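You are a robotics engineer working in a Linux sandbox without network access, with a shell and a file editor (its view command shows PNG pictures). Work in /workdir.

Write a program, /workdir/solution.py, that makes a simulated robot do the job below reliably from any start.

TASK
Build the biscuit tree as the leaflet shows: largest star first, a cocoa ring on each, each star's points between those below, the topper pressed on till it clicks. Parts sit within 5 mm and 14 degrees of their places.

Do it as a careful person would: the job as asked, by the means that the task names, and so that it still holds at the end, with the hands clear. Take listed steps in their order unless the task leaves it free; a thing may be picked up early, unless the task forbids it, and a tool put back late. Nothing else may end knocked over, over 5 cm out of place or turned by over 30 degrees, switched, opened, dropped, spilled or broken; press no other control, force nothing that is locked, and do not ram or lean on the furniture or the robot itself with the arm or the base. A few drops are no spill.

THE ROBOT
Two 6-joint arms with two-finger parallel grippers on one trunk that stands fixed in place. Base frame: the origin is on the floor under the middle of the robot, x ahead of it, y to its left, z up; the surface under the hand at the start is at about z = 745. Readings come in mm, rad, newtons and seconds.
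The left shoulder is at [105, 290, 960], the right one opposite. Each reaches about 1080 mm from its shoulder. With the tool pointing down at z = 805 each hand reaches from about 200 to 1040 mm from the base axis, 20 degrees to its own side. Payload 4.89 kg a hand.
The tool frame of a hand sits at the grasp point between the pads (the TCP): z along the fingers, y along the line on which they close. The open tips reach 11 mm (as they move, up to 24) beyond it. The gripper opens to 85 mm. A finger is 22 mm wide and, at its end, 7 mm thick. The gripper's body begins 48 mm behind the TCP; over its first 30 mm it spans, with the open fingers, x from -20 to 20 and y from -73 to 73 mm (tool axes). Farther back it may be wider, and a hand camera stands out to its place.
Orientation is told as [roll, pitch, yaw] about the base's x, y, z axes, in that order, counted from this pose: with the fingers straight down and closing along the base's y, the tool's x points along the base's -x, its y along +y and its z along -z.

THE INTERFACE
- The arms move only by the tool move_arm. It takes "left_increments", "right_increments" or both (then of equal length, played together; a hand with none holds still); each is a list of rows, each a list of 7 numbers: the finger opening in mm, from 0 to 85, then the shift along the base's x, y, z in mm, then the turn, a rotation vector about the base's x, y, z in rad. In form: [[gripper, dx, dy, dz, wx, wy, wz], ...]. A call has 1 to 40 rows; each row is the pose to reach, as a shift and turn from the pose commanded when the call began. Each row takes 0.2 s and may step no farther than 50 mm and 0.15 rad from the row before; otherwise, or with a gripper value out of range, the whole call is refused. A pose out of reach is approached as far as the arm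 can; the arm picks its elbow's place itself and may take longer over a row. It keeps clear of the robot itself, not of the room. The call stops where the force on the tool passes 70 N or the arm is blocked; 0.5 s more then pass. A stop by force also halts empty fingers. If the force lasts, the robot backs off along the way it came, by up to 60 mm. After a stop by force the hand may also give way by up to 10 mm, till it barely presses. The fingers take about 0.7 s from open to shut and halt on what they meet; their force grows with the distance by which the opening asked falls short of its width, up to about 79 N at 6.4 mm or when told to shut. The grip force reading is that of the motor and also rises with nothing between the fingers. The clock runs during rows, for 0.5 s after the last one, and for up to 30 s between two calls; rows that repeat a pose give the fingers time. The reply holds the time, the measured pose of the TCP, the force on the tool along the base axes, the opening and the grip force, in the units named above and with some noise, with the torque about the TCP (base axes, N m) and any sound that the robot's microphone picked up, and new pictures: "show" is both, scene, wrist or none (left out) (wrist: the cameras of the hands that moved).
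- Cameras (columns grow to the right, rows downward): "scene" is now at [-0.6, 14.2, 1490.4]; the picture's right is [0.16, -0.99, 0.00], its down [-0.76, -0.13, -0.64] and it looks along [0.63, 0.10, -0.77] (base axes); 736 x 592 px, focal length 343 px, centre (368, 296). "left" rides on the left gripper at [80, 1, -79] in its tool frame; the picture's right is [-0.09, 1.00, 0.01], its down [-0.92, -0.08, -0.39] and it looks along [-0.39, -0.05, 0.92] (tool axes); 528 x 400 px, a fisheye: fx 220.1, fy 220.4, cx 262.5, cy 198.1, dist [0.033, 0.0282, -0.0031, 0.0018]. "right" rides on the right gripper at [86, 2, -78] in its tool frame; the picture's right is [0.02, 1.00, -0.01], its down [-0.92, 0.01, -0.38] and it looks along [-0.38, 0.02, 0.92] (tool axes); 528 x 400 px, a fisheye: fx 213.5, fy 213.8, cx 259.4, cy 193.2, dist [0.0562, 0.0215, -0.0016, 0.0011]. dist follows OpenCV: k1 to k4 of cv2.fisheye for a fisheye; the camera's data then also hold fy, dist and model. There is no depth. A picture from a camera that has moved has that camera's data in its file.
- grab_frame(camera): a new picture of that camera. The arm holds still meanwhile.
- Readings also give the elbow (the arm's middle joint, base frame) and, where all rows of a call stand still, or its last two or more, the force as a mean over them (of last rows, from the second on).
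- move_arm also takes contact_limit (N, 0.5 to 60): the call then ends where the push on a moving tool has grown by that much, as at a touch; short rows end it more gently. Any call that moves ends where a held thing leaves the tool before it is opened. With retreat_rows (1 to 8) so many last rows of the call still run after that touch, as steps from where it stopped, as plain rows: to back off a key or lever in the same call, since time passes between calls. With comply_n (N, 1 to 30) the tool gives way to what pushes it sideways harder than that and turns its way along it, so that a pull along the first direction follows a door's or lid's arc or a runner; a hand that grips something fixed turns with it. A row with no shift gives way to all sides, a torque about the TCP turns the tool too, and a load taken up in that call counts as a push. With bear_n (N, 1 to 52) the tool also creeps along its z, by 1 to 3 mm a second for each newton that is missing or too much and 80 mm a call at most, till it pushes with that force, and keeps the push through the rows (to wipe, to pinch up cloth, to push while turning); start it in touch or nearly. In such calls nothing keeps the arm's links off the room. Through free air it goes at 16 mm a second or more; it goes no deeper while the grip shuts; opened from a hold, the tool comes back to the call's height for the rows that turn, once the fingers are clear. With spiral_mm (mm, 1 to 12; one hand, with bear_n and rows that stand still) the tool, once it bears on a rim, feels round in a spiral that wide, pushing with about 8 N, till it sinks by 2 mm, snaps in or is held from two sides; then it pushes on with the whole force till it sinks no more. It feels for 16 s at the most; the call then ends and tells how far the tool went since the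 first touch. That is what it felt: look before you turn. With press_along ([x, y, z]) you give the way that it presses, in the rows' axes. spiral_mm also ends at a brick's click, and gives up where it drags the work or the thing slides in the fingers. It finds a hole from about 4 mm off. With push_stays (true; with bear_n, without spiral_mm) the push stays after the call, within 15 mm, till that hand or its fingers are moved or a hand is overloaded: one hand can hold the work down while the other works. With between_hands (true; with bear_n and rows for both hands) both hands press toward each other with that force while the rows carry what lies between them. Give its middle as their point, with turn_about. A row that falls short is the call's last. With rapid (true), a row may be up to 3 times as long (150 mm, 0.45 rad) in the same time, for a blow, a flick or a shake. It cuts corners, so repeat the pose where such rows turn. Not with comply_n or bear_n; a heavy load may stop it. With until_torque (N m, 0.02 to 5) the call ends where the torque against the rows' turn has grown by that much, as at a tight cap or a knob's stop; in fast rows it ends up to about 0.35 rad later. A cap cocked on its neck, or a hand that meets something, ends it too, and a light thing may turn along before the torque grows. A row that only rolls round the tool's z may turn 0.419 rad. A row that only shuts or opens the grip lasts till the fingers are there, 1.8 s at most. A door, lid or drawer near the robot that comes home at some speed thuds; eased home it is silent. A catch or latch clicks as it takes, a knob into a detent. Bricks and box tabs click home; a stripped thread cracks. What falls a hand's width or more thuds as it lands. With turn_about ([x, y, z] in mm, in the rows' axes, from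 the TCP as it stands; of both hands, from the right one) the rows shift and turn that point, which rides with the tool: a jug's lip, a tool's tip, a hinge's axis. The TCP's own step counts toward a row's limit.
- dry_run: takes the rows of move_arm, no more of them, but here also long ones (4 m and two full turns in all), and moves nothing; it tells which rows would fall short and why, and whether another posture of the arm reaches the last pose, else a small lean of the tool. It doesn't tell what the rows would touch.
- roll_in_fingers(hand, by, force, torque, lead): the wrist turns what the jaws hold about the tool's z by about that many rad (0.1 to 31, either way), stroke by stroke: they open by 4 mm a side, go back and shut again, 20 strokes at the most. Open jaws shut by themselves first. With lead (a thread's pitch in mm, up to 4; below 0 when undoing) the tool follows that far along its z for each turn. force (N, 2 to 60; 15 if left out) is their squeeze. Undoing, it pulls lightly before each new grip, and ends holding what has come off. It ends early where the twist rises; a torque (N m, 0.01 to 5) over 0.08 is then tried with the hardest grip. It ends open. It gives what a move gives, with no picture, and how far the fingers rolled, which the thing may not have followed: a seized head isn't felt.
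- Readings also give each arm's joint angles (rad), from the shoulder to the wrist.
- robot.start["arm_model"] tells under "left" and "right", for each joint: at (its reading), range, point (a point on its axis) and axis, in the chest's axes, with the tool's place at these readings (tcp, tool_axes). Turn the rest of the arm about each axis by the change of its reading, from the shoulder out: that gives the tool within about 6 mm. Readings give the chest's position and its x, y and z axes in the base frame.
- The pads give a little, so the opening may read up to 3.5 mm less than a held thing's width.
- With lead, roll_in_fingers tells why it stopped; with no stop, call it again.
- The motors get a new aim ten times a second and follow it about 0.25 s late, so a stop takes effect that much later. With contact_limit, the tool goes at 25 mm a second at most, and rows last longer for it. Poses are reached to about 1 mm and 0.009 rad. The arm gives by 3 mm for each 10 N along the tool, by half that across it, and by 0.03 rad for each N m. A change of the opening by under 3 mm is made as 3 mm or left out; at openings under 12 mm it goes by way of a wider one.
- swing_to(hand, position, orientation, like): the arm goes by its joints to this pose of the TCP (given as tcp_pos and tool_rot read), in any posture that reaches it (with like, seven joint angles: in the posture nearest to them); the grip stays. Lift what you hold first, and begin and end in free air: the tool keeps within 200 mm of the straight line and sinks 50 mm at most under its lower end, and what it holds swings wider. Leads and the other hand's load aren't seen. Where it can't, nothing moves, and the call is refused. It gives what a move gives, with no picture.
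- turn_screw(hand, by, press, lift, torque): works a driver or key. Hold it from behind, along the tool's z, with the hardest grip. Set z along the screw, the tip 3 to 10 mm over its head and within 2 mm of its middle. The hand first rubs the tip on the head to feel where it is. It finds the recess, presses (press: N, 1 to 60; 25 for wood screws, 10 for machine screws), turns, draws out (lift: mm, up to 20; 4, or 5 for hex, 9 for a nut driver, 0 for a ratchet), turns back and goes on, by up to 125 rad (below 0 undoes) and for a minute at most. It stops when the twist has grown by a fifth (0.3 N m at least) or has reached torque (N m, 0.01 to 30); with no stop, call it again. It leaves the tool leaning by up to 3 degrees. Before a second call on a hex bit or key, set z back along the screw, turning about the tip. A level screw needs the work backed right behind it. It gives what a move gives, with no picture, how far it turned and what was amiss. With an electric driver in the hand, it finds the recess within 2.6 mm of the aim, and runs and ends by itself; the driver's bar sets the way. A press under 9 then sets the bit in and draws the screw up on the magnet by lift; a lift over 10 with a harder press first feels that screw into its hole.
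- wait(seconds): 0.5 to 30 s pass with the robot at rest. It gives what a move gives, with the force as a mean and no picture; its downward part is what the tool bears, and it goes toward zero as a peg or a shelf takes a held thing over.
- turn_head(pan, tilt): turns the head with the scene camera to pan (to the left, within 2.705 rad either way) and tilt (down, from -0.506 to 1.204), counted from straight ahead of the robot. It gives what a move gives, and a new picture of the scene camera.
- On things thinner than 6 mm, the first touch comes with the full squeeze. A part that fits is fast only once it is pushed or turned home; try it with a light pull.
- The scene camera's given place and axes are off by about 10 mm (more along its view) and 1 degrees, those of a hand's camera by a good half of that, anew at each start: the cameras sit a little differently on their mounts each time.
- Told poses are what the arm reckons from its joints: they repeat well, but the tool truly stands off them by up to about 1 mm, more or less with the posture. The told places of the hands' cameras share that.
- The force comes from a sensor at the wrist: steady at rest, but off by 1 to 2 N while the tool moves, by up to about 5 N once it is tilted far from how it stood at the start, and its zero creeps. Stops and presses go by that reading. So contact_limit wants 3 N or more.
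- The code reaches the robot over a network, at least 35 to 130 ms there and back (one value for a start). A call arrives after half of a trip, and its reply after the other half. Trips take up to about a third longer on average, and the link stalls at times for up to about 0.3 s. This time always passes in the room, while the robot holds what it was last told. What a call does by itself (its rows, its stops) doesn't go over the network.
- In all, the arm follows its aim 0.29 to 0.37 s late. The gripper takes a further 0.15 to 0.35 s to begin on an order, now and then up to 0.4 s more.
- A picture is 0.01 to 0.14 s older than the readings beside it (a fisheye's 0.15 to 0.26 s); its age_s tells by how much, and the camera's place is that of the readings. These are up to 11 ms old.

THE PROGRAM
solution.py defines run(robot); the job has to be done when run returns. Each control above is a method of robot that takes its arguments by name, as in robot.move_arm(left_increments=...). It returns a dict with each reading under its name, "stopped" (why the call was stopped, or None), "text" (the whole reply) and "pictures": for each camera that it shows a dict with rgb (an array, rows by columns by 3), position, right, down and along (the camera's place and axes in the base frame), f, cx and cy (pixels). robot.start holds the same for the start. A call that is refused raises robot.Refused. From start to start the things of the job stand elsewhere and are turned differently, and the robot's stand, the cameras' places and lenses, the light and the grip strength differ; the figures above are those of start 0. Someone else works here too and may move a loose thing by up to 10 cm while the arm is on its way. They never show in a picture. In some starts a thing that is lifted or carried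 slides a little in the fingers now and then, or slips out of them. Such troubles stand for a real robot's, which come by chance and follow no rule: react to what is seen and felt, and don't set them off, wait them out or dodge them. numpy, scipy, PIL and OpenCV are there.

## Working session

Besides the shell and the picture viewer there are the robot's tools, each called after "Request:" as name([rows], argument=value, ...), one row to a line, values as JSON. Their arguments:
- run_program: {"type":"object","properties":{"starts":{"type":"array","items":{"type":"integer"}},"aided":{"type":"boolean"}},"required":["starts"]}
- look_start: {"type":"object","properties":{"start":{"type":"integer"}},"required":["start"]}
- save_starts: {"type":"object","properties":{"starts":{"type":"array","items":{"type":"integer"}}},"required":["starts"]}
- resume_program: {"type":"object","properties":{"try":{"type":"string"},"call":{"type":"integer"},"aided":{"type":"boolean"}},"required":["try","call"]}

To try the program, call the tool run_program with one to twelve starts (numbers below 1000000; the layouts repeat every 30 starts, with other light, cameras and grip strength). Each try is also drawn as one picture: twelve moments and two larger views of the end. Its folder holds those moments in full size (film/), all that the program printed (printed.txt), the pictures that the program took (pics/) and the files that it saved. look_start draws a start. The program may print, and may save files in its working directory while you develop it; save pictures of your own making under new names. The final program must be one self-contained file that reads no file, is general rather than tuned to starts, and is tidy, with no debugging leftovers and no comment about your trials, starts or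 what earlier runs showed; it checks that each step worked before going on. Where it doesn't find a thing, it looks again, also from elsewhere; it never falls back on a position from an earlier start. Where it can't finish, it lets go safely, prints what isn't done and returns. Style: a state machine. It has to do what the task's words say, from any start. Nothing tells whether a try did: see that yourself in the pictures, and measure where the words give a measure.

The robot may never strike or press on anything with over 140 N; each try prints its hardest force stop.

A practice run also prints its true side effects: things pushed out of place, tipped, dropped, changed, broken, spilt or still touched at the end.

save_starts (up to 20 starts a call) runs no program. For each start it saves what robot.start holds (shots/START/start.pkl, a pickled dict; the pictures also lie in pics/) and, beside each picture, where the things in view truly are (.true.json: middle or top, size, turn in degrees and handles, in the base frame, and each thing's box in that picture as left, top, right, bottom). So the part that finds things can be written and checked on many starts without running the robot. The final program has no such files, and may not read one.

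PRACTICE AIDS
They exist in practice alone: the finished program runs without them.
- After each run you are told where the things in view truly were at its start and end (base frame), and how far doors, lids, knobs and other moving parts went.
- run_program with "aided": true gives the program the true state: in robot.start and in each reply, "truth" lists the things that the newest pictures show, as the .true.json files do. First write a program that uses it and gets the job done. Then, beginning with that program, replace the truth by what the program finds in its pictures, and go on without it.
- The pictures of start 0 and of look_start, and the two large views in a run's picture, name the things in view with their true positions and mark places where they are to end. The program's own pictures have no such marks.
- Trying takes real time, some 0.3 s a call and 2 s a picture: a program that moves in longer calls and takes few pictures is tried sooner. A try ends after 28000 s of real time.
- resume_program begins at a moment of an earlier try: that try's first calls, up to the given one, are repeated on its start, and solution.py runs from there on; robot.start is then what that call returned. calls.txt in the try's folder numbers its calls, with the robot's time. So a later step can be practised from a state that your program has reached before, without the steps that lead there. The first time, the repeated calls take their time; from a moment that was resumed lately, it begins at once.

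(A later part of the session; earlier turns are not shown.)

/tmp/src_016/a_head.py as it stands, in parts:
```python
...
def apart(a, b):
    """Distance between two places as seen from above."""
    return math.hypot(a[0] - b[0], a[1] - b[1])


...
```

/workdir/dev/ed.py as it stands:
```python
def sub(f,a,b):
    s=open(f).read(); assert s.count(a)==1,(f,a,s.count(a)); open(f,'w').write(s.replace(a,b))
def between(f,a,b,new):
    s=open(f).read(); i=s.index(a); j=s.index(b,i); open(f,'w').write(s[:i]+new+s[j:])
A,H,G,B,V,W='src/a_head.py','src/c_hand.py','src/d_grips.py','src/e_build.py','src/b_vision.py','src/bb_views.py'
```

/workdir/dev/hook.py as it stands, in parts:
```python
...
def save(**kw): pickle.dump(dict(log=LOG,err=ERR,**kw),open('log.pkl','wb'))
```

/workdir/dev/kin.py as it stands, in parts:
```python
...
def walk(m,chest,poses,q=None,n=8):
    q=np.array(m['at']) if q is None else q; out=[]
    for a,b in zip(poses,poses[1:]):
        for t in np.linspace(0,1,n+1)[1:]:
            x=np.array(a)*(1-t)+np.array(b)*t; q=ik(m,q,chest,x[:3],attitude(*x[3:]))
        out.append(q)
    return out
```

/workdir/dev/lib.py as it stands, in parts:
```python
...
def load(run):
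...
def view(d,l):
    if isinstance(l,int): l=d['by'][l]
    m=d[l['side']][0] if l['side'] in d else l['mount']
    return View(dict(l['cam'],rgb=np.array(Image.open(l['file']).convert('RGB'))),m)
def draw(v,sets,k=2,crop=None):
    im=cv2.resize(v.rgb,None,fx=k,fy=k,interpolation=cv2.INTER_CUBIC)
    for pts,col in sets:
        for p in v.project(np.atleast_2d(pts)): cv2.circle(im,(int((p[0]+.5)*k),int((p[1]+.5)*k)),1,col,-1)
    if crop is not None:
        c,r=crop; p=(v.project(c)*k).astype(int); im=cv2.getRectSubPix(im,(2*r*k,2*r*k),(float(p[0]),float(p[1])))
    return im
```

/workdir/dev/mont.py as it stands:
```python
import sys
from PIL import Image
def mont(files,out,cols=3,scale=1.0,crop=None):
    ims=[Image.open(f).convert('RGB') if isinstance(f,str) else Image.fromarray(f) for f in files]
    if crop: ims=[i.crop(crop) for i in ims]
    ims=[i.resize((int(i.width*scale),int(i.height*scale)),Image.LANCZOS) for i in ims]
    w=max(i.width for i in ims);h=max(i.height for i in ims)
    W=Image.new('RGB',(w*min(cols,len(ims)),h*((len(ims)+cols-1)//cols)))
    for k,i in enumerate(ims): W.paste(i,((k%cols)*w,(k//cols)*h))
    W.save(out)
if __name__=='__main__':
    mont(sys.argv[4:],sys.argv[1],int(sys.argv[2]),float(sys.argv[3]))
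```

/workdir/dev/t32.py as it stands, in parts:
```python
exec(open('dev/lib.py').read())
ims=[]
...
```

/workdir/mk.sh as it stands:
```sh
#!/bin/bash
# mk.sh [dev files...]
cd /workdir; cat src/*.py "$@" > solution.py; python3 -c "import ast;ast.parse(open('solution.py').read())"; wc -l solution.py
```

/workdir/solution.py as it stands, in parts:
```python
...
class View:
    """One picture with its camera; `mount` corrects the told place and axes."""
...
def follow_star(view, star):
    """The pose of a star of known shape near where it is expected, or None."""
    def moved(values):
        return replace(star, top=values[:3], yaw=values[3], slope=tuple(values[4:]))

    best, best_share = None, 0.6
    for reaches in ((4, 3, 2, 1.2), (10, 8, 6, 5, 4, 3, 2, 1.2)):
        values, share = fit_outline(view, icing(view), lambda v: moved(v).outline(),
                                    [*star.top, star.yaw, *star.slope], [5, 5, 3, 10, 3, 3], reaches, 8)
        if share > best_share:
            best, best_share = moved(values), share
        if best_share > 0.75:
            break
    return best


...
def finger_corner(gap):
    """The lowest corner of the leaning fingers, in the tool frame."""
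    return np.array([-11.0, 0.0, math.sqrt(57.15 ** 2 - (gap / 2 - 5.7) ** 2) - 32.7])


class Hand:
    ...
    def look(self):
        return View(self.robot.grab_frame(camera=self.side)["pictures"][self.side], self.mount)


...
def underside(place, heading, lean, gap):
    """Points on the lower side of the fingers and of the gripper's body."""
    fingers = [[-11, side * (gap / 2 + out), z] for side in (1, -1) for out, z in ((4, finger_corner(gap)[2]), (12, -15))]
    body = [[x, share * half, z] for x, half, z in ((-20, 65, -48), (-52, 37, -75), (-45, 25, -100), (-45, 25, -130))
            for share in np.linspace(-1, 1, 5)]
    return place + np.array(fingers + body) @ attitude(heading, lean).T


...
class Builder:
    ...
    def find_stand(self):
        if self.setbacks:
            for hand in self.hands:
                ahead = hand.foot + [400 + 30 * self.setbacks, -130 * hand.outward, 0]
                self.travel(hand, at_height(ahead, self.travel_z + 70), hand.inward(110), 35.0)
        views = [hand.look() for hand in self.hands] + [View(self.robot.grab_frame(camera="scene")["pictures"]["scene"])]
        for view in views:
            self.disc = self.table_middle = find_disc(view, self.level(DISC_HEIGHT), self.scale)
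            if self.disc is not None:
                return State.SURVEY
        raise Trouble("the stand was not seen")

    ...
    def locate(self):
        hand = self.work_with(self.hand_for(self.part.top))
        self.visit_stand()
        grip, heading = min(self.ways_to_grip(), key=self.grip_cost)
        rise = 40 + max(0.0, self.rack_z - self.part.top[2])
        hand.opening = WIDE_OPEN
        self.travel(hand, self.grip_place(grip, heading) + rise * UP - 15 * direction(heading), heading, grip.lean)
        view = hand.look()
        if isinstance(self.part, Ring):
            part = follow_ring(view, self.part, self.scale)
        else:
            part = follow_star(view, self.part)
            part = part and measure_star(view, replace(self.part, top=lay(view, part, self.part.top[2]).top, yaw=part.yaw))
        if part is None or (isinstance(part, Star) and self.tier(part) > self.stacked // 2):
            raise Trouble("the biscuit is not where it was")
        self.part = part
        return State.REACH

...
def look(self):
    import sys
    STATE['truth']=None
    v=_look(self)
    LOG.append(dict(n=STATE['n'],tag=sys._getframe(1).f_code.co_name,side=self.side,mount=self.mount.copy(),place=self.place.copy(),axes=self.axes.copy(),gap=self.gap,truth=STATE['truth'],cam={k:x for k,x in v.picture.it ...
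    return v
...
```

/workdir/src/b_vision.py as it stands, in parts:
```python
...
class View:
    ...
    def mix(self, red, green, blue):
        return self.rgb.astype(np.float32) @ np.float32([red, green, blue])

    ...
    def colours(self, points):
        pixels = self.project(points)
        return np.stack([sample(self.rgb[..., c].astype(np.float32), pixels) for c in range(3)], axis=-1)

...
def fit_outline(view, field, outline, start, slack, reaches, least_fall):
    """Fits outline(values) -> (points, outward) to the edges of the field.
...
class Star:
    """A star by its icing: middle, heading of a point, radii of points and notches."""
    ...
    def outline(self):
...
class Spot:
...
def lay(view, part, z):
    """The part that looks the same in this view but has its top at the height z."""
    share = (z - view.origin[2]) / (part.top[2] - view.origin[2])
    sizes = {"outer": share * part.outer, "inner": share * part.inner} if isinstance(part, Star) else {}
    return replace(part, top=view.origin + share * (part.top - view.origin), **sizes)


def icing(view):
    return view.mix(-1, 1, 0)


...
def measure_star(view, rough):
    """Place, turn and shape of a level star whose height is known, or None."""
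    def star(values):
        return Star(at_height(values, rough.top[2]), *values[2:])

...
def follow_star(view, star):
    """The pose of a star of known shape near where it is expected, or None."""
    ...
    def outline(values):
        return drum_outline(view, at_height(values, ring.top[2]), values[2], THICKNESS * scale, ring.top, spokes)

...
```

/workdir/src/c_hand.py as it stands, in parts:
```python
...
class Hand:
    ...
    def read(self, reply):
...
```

View /workdir/v/a.png

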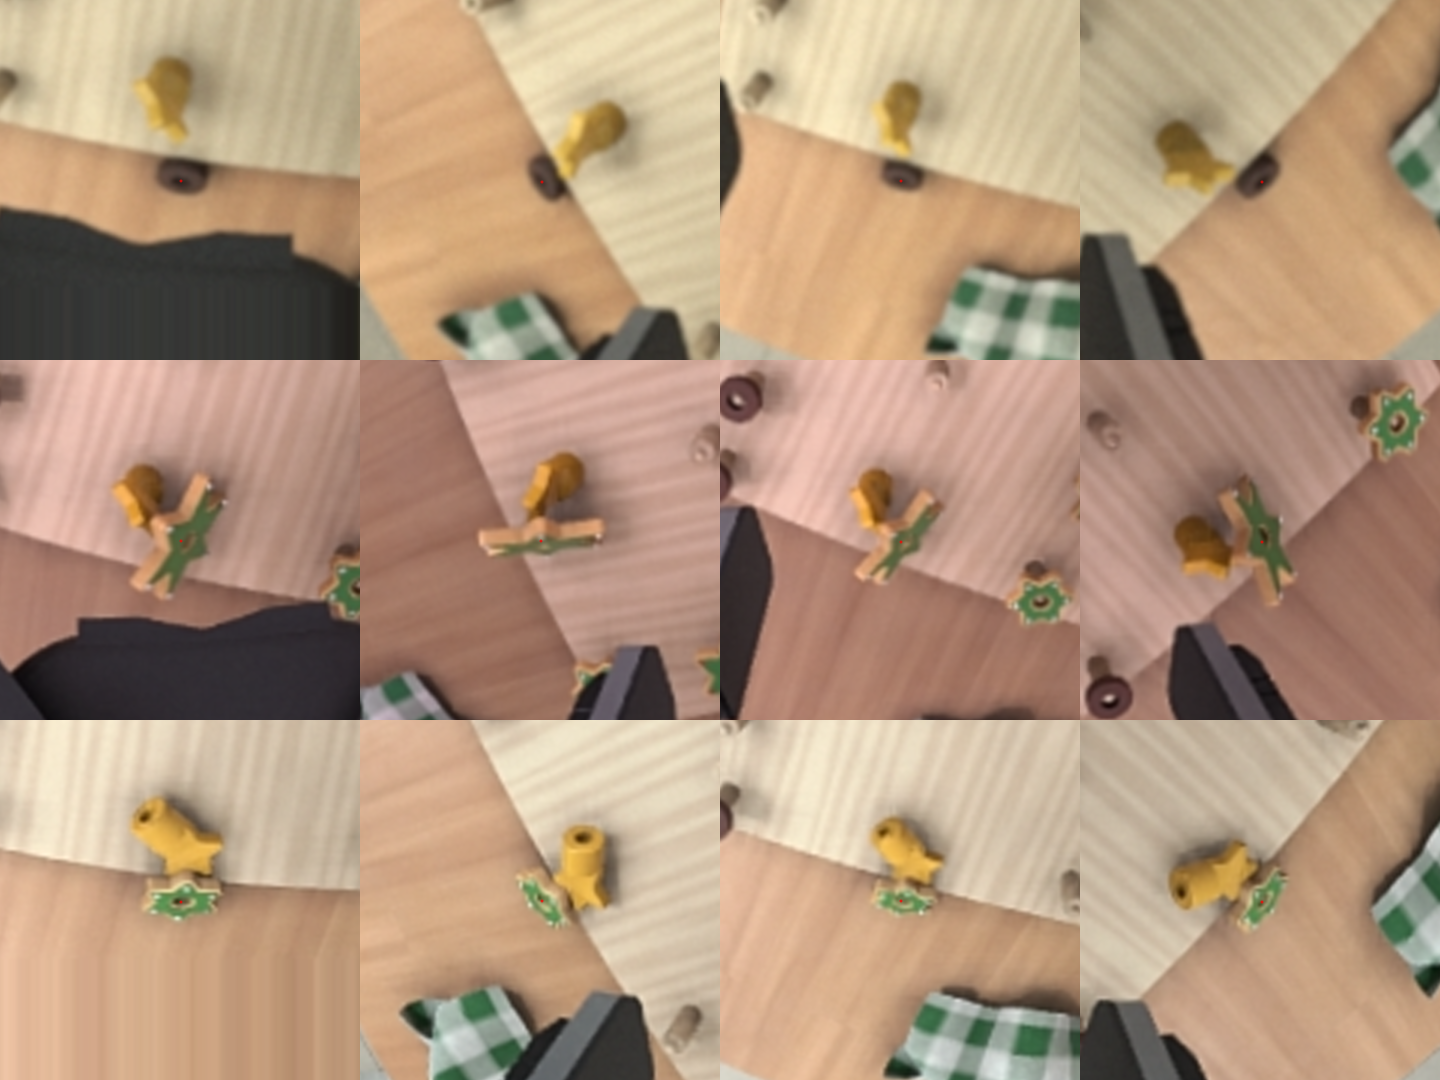

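```bash
cd /workdir; cat > dev/t33.py <<'E'
exec(open('dev/lib.py').read())
from multiprocessing import Pool
def one(run):
    d=load(run); out=[]
    for l in d['log']:
        if l['tag'] in('take','aim','thread') and l['part'][0]=='Star':
            v=view(d,l); star=Star(**l['part'][1])
            moved=lambda values: replace(star, top=values[:3], yaw=values[3], slope=tuple(values[4:]))
            r=[]
            for reaches in ((4, 3, 2, 1.2), (10, 8, 6, 5, 4, 3, 2, 1.2)):
                x0=[*star.top, star.yaw, *star.slope]
                values, share = fit_outline(v, icing(v), lambda v: moved(v).outline(),x0, [5, 5, 3, 10, 3, 3], reaches, 8)
                r.append((round(share,2),values-x0))
                if share>.8: break
            if len(r)>1: out.append((run,l['n'],l['tag'],l['k'],*r))
    return out
for r in sum(Pool(2).map(one,[os.path.basename(r) for r in sorted(glob.glob('runs/020_*'))]),[]): print(str(r).replace('array',''))
d=load('020_start35'); l=d['by'][313]; v=view(d,l); s=Star(**l['part'][1]); f=follow_star(v,s)
Image.fromarray(draw(v,[(s.outline()[0],(255,0,0)),(f.outline()[0],(0,0,255))],2)).save('v/a.png')
E
python3 dev/t33.py | tail -40; ./mk.sh; awk 'length>120{print FILENAME": "FNR": "length}' src/*.py
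```

```text
('020_start31', 384, 'aim', 8, (0.11, ([  9.83,   3.85,   1.69, -11.43,  -0.2 ,  -1.45])), (0.2, ([18.72, -4.42, -0.41, 23.54, 10.92, 36.96])))
('020_start35', 81, 'aim', 0, (0.71, ([-0.48,  0.27,  1.35, -0.7 , -1.72,  3.01])), (0.75, ([-0.47,  0.29,  1.55, -0.72, -2.14,  3.2 ])))
('020_start35', 313, 'aim', 6, (0.77, ([ 0.19, -1.92,  8.98,  2.02,  0.31, 12.07])), (0.79, ([ 0.19, -1.5 ,  6.01,  1.77, 18.81,  9.96])))
('020_start35', 412, 'aim', 8, (0.1, ([ 10.12,  10.11,  -2.04, -24.27,   1.5 ,   0.98])), (0.12, ([ 31.06,  -1.47,  -0.11, -48.66, -57.77, -33.8 ])))
('020_start39', 380, 'aim', 8, (0.01, ([-0.08,  0.34, -0.01,  0.6 ,  0.  ,  0.  ])), (0.01, ([-0.08,  0.34, -0.01,  0.6 ,  0.  ,  0.  ])))
('020_start40', 652, 'thread', 14, (0.77, ([-0.12, -0.16,  0.49,  0.03,  0.39,  0.7 ])), (0.77, ([-0.12, -0.16,  0.47,  0.02,  0.46,  0.6 ])))
('020_start41', 731, 'aim', 16, (0.0, ([0., 0., 0., 0., 0., 0.])), (0.0, ([0., 0., 0., 0., 0., 0.])))
1377 solution.py
src/d_grips.py: 55: 122
src/e_build.py: 267: 121
src/e_build.py: 376: 123
```

View /workdir/v/a.png

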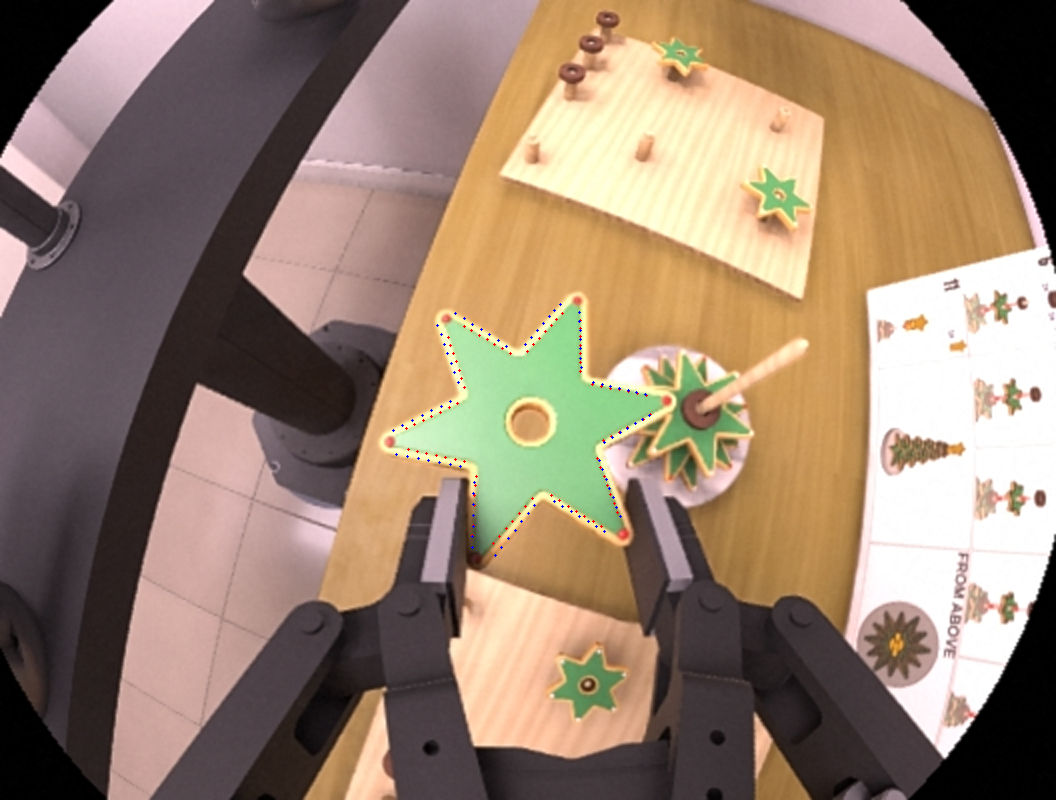

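```bash
cd /workdir && cat > dev/t34.py <<'E'
exec(open('dev/lib.py').read())
from multiprocessing import Pool
old=icing
def new(view):
    return view.mix(-1, 1, 0) - 1.5*np.clip(view.mix(1, 0, 0) - 225, 0, None)
def one(run):
    global icing
    d=load(run); out=[]
    for l in d['log']:
        if l['tag'] in('locate','take','aim','thread') and l['part'][0]=='Star' and apart(l['place'],l['part'][1]['top'])<80:
            v=view(d,l); star=Star(**l['part'][1]); r=[]
            for icing in (old,new):
                f=follow_star(v,star)
                if f and l['tag']=='locate':
                    f=measure_star(v,replace(star,top=lay(v,f,star.top[2]).top,yaw=f.yaw))
                r.append(f and np.r_[f.top-star.top,f.size/d['scale']-(32.3-2.02*(l['k']//2))])
            sat=np.mean(v.colours(star.outline()[0]+1.2*star.outline()[1])[:,0]>245)
            out.append((run,l['n'],l['tag'],sat,*r))
    return out
R=sum(Pool(2).map(one,[os.path.basename(r) for r in sorted(glob.glob('runs/020_*'))]),[])
print(len(R),sum(r[4] is None for r in R),sum(r[5] is None for r in R))
R=[r for r in R if r[4] is not None and r[5] is not None]
for name,sel in (('loc sat',lambda r:r[2]=='locate' and r[3]>.3),('loc',lambda r:r[2]=='locate' and r[3]<=.3),('held sat',lambda r:r[2]!='locate' and r[3]>.3),('held',lambda r:r[2]!='locate' and r[3]<=.3)):
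    X=[r for r in R if sel(r)]
    for i in (4,5): print(name,len(X),np.mean([r[i] for r in X],0),np.std([r[i] for r in X],0))
for r in R:
    if np.abs(r[4]-r[5]).max()>1.2: print(r)
E
python3 dev/t34.py | sed 's/array//g' | head -40
```

```text
524 4 4
loc sat 8 [ 0.16 -0.24  0.   -0.03] [0.23 0.2  0.   0.13]
loc sat 8 [ 0.13 -0.22  0.    0.87] [0.22 0.18 0.   0.19]
loc 98 [ 0.04 -0.03  0.    0.12] [0.32 0.28 0.   0.21]
loc 98 [ 0.   -0.05  0.    0.28] [0.32 0.29 0.   0.31]
held sat 58 [ 0.01 -0.01  0.3  -0.01] [0.24 0.35 1.3  0.18]
held sat 58 [-0.04  0.34  2.99 -0.01] [0.43 0.64 0.89 0.18]
held 356 [0.05 0.01 0.16 0.13] [0.28 0.31 0.73 0.21]
held 356 [0.01 0.03 0.73 0.13] [0.31 0.37 1.1  0.21]
('020_start31', 81, 'thread', np.float64(0.023809523809523808), ([ 0.19, -0.08, -0.2 ,  0.06]), ([-0.28,  0.38,  1.78,  0.06]))
('020_start31', 155, 'aim', np.float64(0.0), ([-0.11, -0.3 ,  0.1 , -0.16]), ([-0.62, -0.15,  1.43, -0.16]))
('020_start31', 233, 'aim', np.float64(0.0), ([-0.08, -0.14, -0.06,  0.16]), ([-0.17, -0.98,  2.29,  0.16]))
('020_start31', 237, 'thread', np.float64(0.011904761904761904), ([ 0.71,  0.14, -0.42,  0.16]), ([ 0.53, -0.75,  2.5 ,  0.16]))
('020_start31', 307, 'aim', np.float64(0.023809523809523808), ([0.36, 0.12, 0.31, 0.2 ]), ([ 0.66, -0.63,  3.09,  0.2 ]))
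('020_start31', 309, 'aim', np.float64(0.09523809523809523), ([-0.4 ,  0.26, -0.32,  0.2 ]), ([-0.19, -0.52,  2.63,  0.2 ]))
('020_start31', 600, 'aim', np.float64(0.047619047619047616), ([0.35, 0.08, 0.01, 0.18]), ([0.24, 0.17, 1.3 , 0.18]))
('020_start32', 77, 'take', np.float64(0.6190476190476191), ([ 0.14,  0.18,  0.55, -0.08]), ([ 0.27,  1.08,  3.59, -0.08]))
('020_start32', 81, 'aim', np.float64(0.44047619047619047), ([-0.25, -0.05, -0.33, -0.08]), ([-0.3 ,  0.95,  2.71, -0.08]))
('020_start32', 83, 'aim', np.float64(0.03571428571428571), ([ 0.09,  0.31,  0.47, -0.08]), ([-0.08,  1.23,  3.4 , -0.08]))
('020_start32', 85, 'thread', np.float64(0.75), ([ 0.14, -0.47, -0.56, -0.08]), ([ 0.12,  0.43,  2.24, -0.08]))
('020_start32', 239, 'take', np.float64(0.17857142857142858), ([-0.31,  0.06,  0.47, -0.17]), ([-0.49,  0.17,  1.74, -0.17]))
('020_start32', 243, 'aim', np.float64(0.36904761904761907), ([ 0.06, -0.22,  0.76, -0.17]), ([ 0.04,  0.63,  3.81, -0.17]))
('020_start32', 245, 'aim', np.float64(0.47619047619047616), ([-0.1 , -0.07, -0.17, -0.17]), ([-0.16,  0.73,  2.94, -0.17]))
('020_start32', 247, 'thread', np.float64(0.011904761904761904), ([ 0.27, -0.15, -0.08, -0.17]), ([ 0.12,  0.55,  2.69, -0.17]))
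('020_start32', 321, 'take', np.float64(0.16666666666666666), ([-0.66, -1.16,  0.01, -0.22]), ([-1.14, -0.75,  2.93, -0.22]))
('020_start32', 325, 'aim', np.float64(0.6904761904761905), ([ 0.05,  0.38,  0.37, -0.22]), ([-0.44,  0.92,  3.25, -0.22]))
('020_start32', 327, 'aim', np.float64(0.5952380952380952), ([ 0.42, -0.14,  0.09, -0.22]), ([-0.1 ,  0.42,  3.19, -0.22]))
('020_start32', 329, 'aim', np.float64(0.44047619047619047), ([-0.26, -0.24,  0.46, -0.22]), ([-0.78,  0.26,  3.39, -0.22]))
('020_start32', 331, 'thread', np.float64(0.4523809523809524), ([ 0.23,  0.15, -0.28, -0.22]), ([-0.31,  0.68,  2.84, -0.22]))
('020_start32', 479, 'aim', np.float64(0.32142857142857145), ([ 0.48,  0.01, -0.29, -0.19]), ([ 0.9 , -0.29,  1.86, -0.19]))
('020_start35', 55, 'locate', np.float64(0.36904761904761907), ([-0.05, -0.01,  0.  ,  0.07]), ([-0.07,  0.01,  0.  ,  1.32]))
('020_start35', 77, 'take', np.float64(0.6309523809523809), ([ 0.37,  0.02, -0.22,  0.07]), ([0.28, 1.03, 3.31, 0.07]))
('020_start35', 83, 'aim', np.float64(0.011904761904761904), ([ 0.2 , -0.19, -1.5 ,  0.07]), ([0.03, 0.57, 0.51, 0.07]))
('020_start35', 85, 'aim', np.float64(0.4880952380952381), ([ 0.22,  0.21, -0.07,  0.07]), ([0.17, 1.3 , 3.48, 0.07]))
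('020_start35', 87, 'thread', np.float64(0.8571428571428571), ([-0.2 , -0.36, -0.66,  0.07]), ([-0.19,  0.52,  2.18,  0.07]))
('020_start35', 151, 'take', np.float64(0.6904761904761905), ([0.18, 0.12, 0.39, 0.04]), ([-0.39, -0.66,  3.53,  0.04]))
('020_start35', 155, 'aim', np.float64(0.7738095238095238), ([-0.26,  0.2 ,  0.4 ,  0.04]), ([-1.02, -0.28,  3.1 ,  0.04]))
('020_start35', 157, 'aim', np.float64(0.19047619047619047), ([-0.25,  0.1 , -0.17,  0.04]), ([-1.04, -0.35,  2.27,  0.04]))
('020_start35', 159, 'thread', np.float64(0.08333333333333333), ([ 0.24, -0.52,  0.21,  0.04]), ([-0.49, -0.85,  2.22,  0.04]))
('020_start35', 233, 'take', np.float64(0.35714285714285715), ([ 0.07, -0.17,  0.12, -0.1 ]), ([-0.58,  0.67,  4.21, -0.1 ]))
```

```bash
cd /workdir && cat > dev/e22.py <<'E'
exec(open('dev/ed.py').read())
sub(V,'((4, 3, 2, 1.2), (10, 8, 6, 5, 4, 3, 2, 1.2))','((4, 3, 2, 1.2), (1.2, 1.2), (10, 8, 6, 5, 4, 3, 2, 1.2))')
sub(V,'best_share > 0.75','best_share > 0.85')
sub(G,'''    fingers = [[-11, side * (gap / 2 + out), z] for side in (1, -1) for out, z in ((4, finger_corner(gap)[2]), (12, -15))]
''','''    fingers = [[-11, side * (gap / 2 + out), z] for out, z in ((4, finger_corner(gap)[2]), (12, -15))
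               for side in (1, -1)]
''')
sub(B,'''        views = [hand.look() for hand in self.hands] + [View(self.robot.grab_frame(camera="scene")["pictures"]["scene"])]
''','''        views = [hand.look() for hand in self.hands]
        views.append(View(self.robot.grab_frame(camera="scene")["pictures"]["scene"]))
''')
sub(B,'''            part = part and measure_star(view, replace(self.part, top=lay(view, part, self.part.top[2]).top, yaw=part.yaw))
''','''            if part:
                part = measure_star(view, replace(self.part, top=lay(view, part, self.part.top[2]).top, yaw=part.yaw))
''')
import glob
fs=sorted(glob.glob('src/*.py'))
for f in fs:
    s=open(f).read().strip('\n')+'\n'
    open(f,'w').write(s+('\n\n' if f!=fs[-1] else ''))
E
python3 dev/e22.py; python3 - <<'E'
exec(open('/workdir/dev/lib.py').read())
d=load('020_start35'); l=d['by'][313]; v=view(d,l); s=Star(**l['part'][1]); f=follow_star(v,s); print(f.top-s.top,f.slope)
E
./mk.sh; awk 'length>120{print FNR": "length}' solution.py; python3 - <<'E'
import ast,re
s=open('/workdir/solution.py').read(); t=ast.parse(s)
names=[n.name for n in ast.walk(t) if isinstance(n,(ast.FunctionDef,ast.ClassDef))]+[x.id for n in t.body if isinstance(n,ast.Assign) for x in n.targets]+[a.asname or a.name for n in t.body if isinstance(n,(ast.Import,ast.ImportFrom)) for a in n.names]
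print([n for n in names if len(re.findall(r'\b%s\b'%n,s,re.I if n.islower() else 0))<2]); print(re.findall(r'\n{4,}',s)); print([l for l in s.splitlines() if '#' in l])
E
```

```text
[ 0.11  0.29 -0.43] (np.float64(-0.16540023957426464), np.float64(0.8956269870557234))
1381 solution.py
[]
[]
['# Proportions of the kit; the survey measures the scale that goes with them.', '# ---------------------------------------------------------------- seeing', '# ---------------------------------------------------------------- seeing from several places', '# ---------------------------------------------------------------- moving', '# ---------------------------------------------------------------- grips', '# ---------------------------------------------------------------- the job', '    # ---- heights and places', '    # ---- moving about', '    # ---- looking', '    # ---- the part in the hand', '    # ---- states: getting to know the table', '    # ---- states: one biscuit', '    # ---- states: the topper', '    # ---- states: when something went wrong']
```

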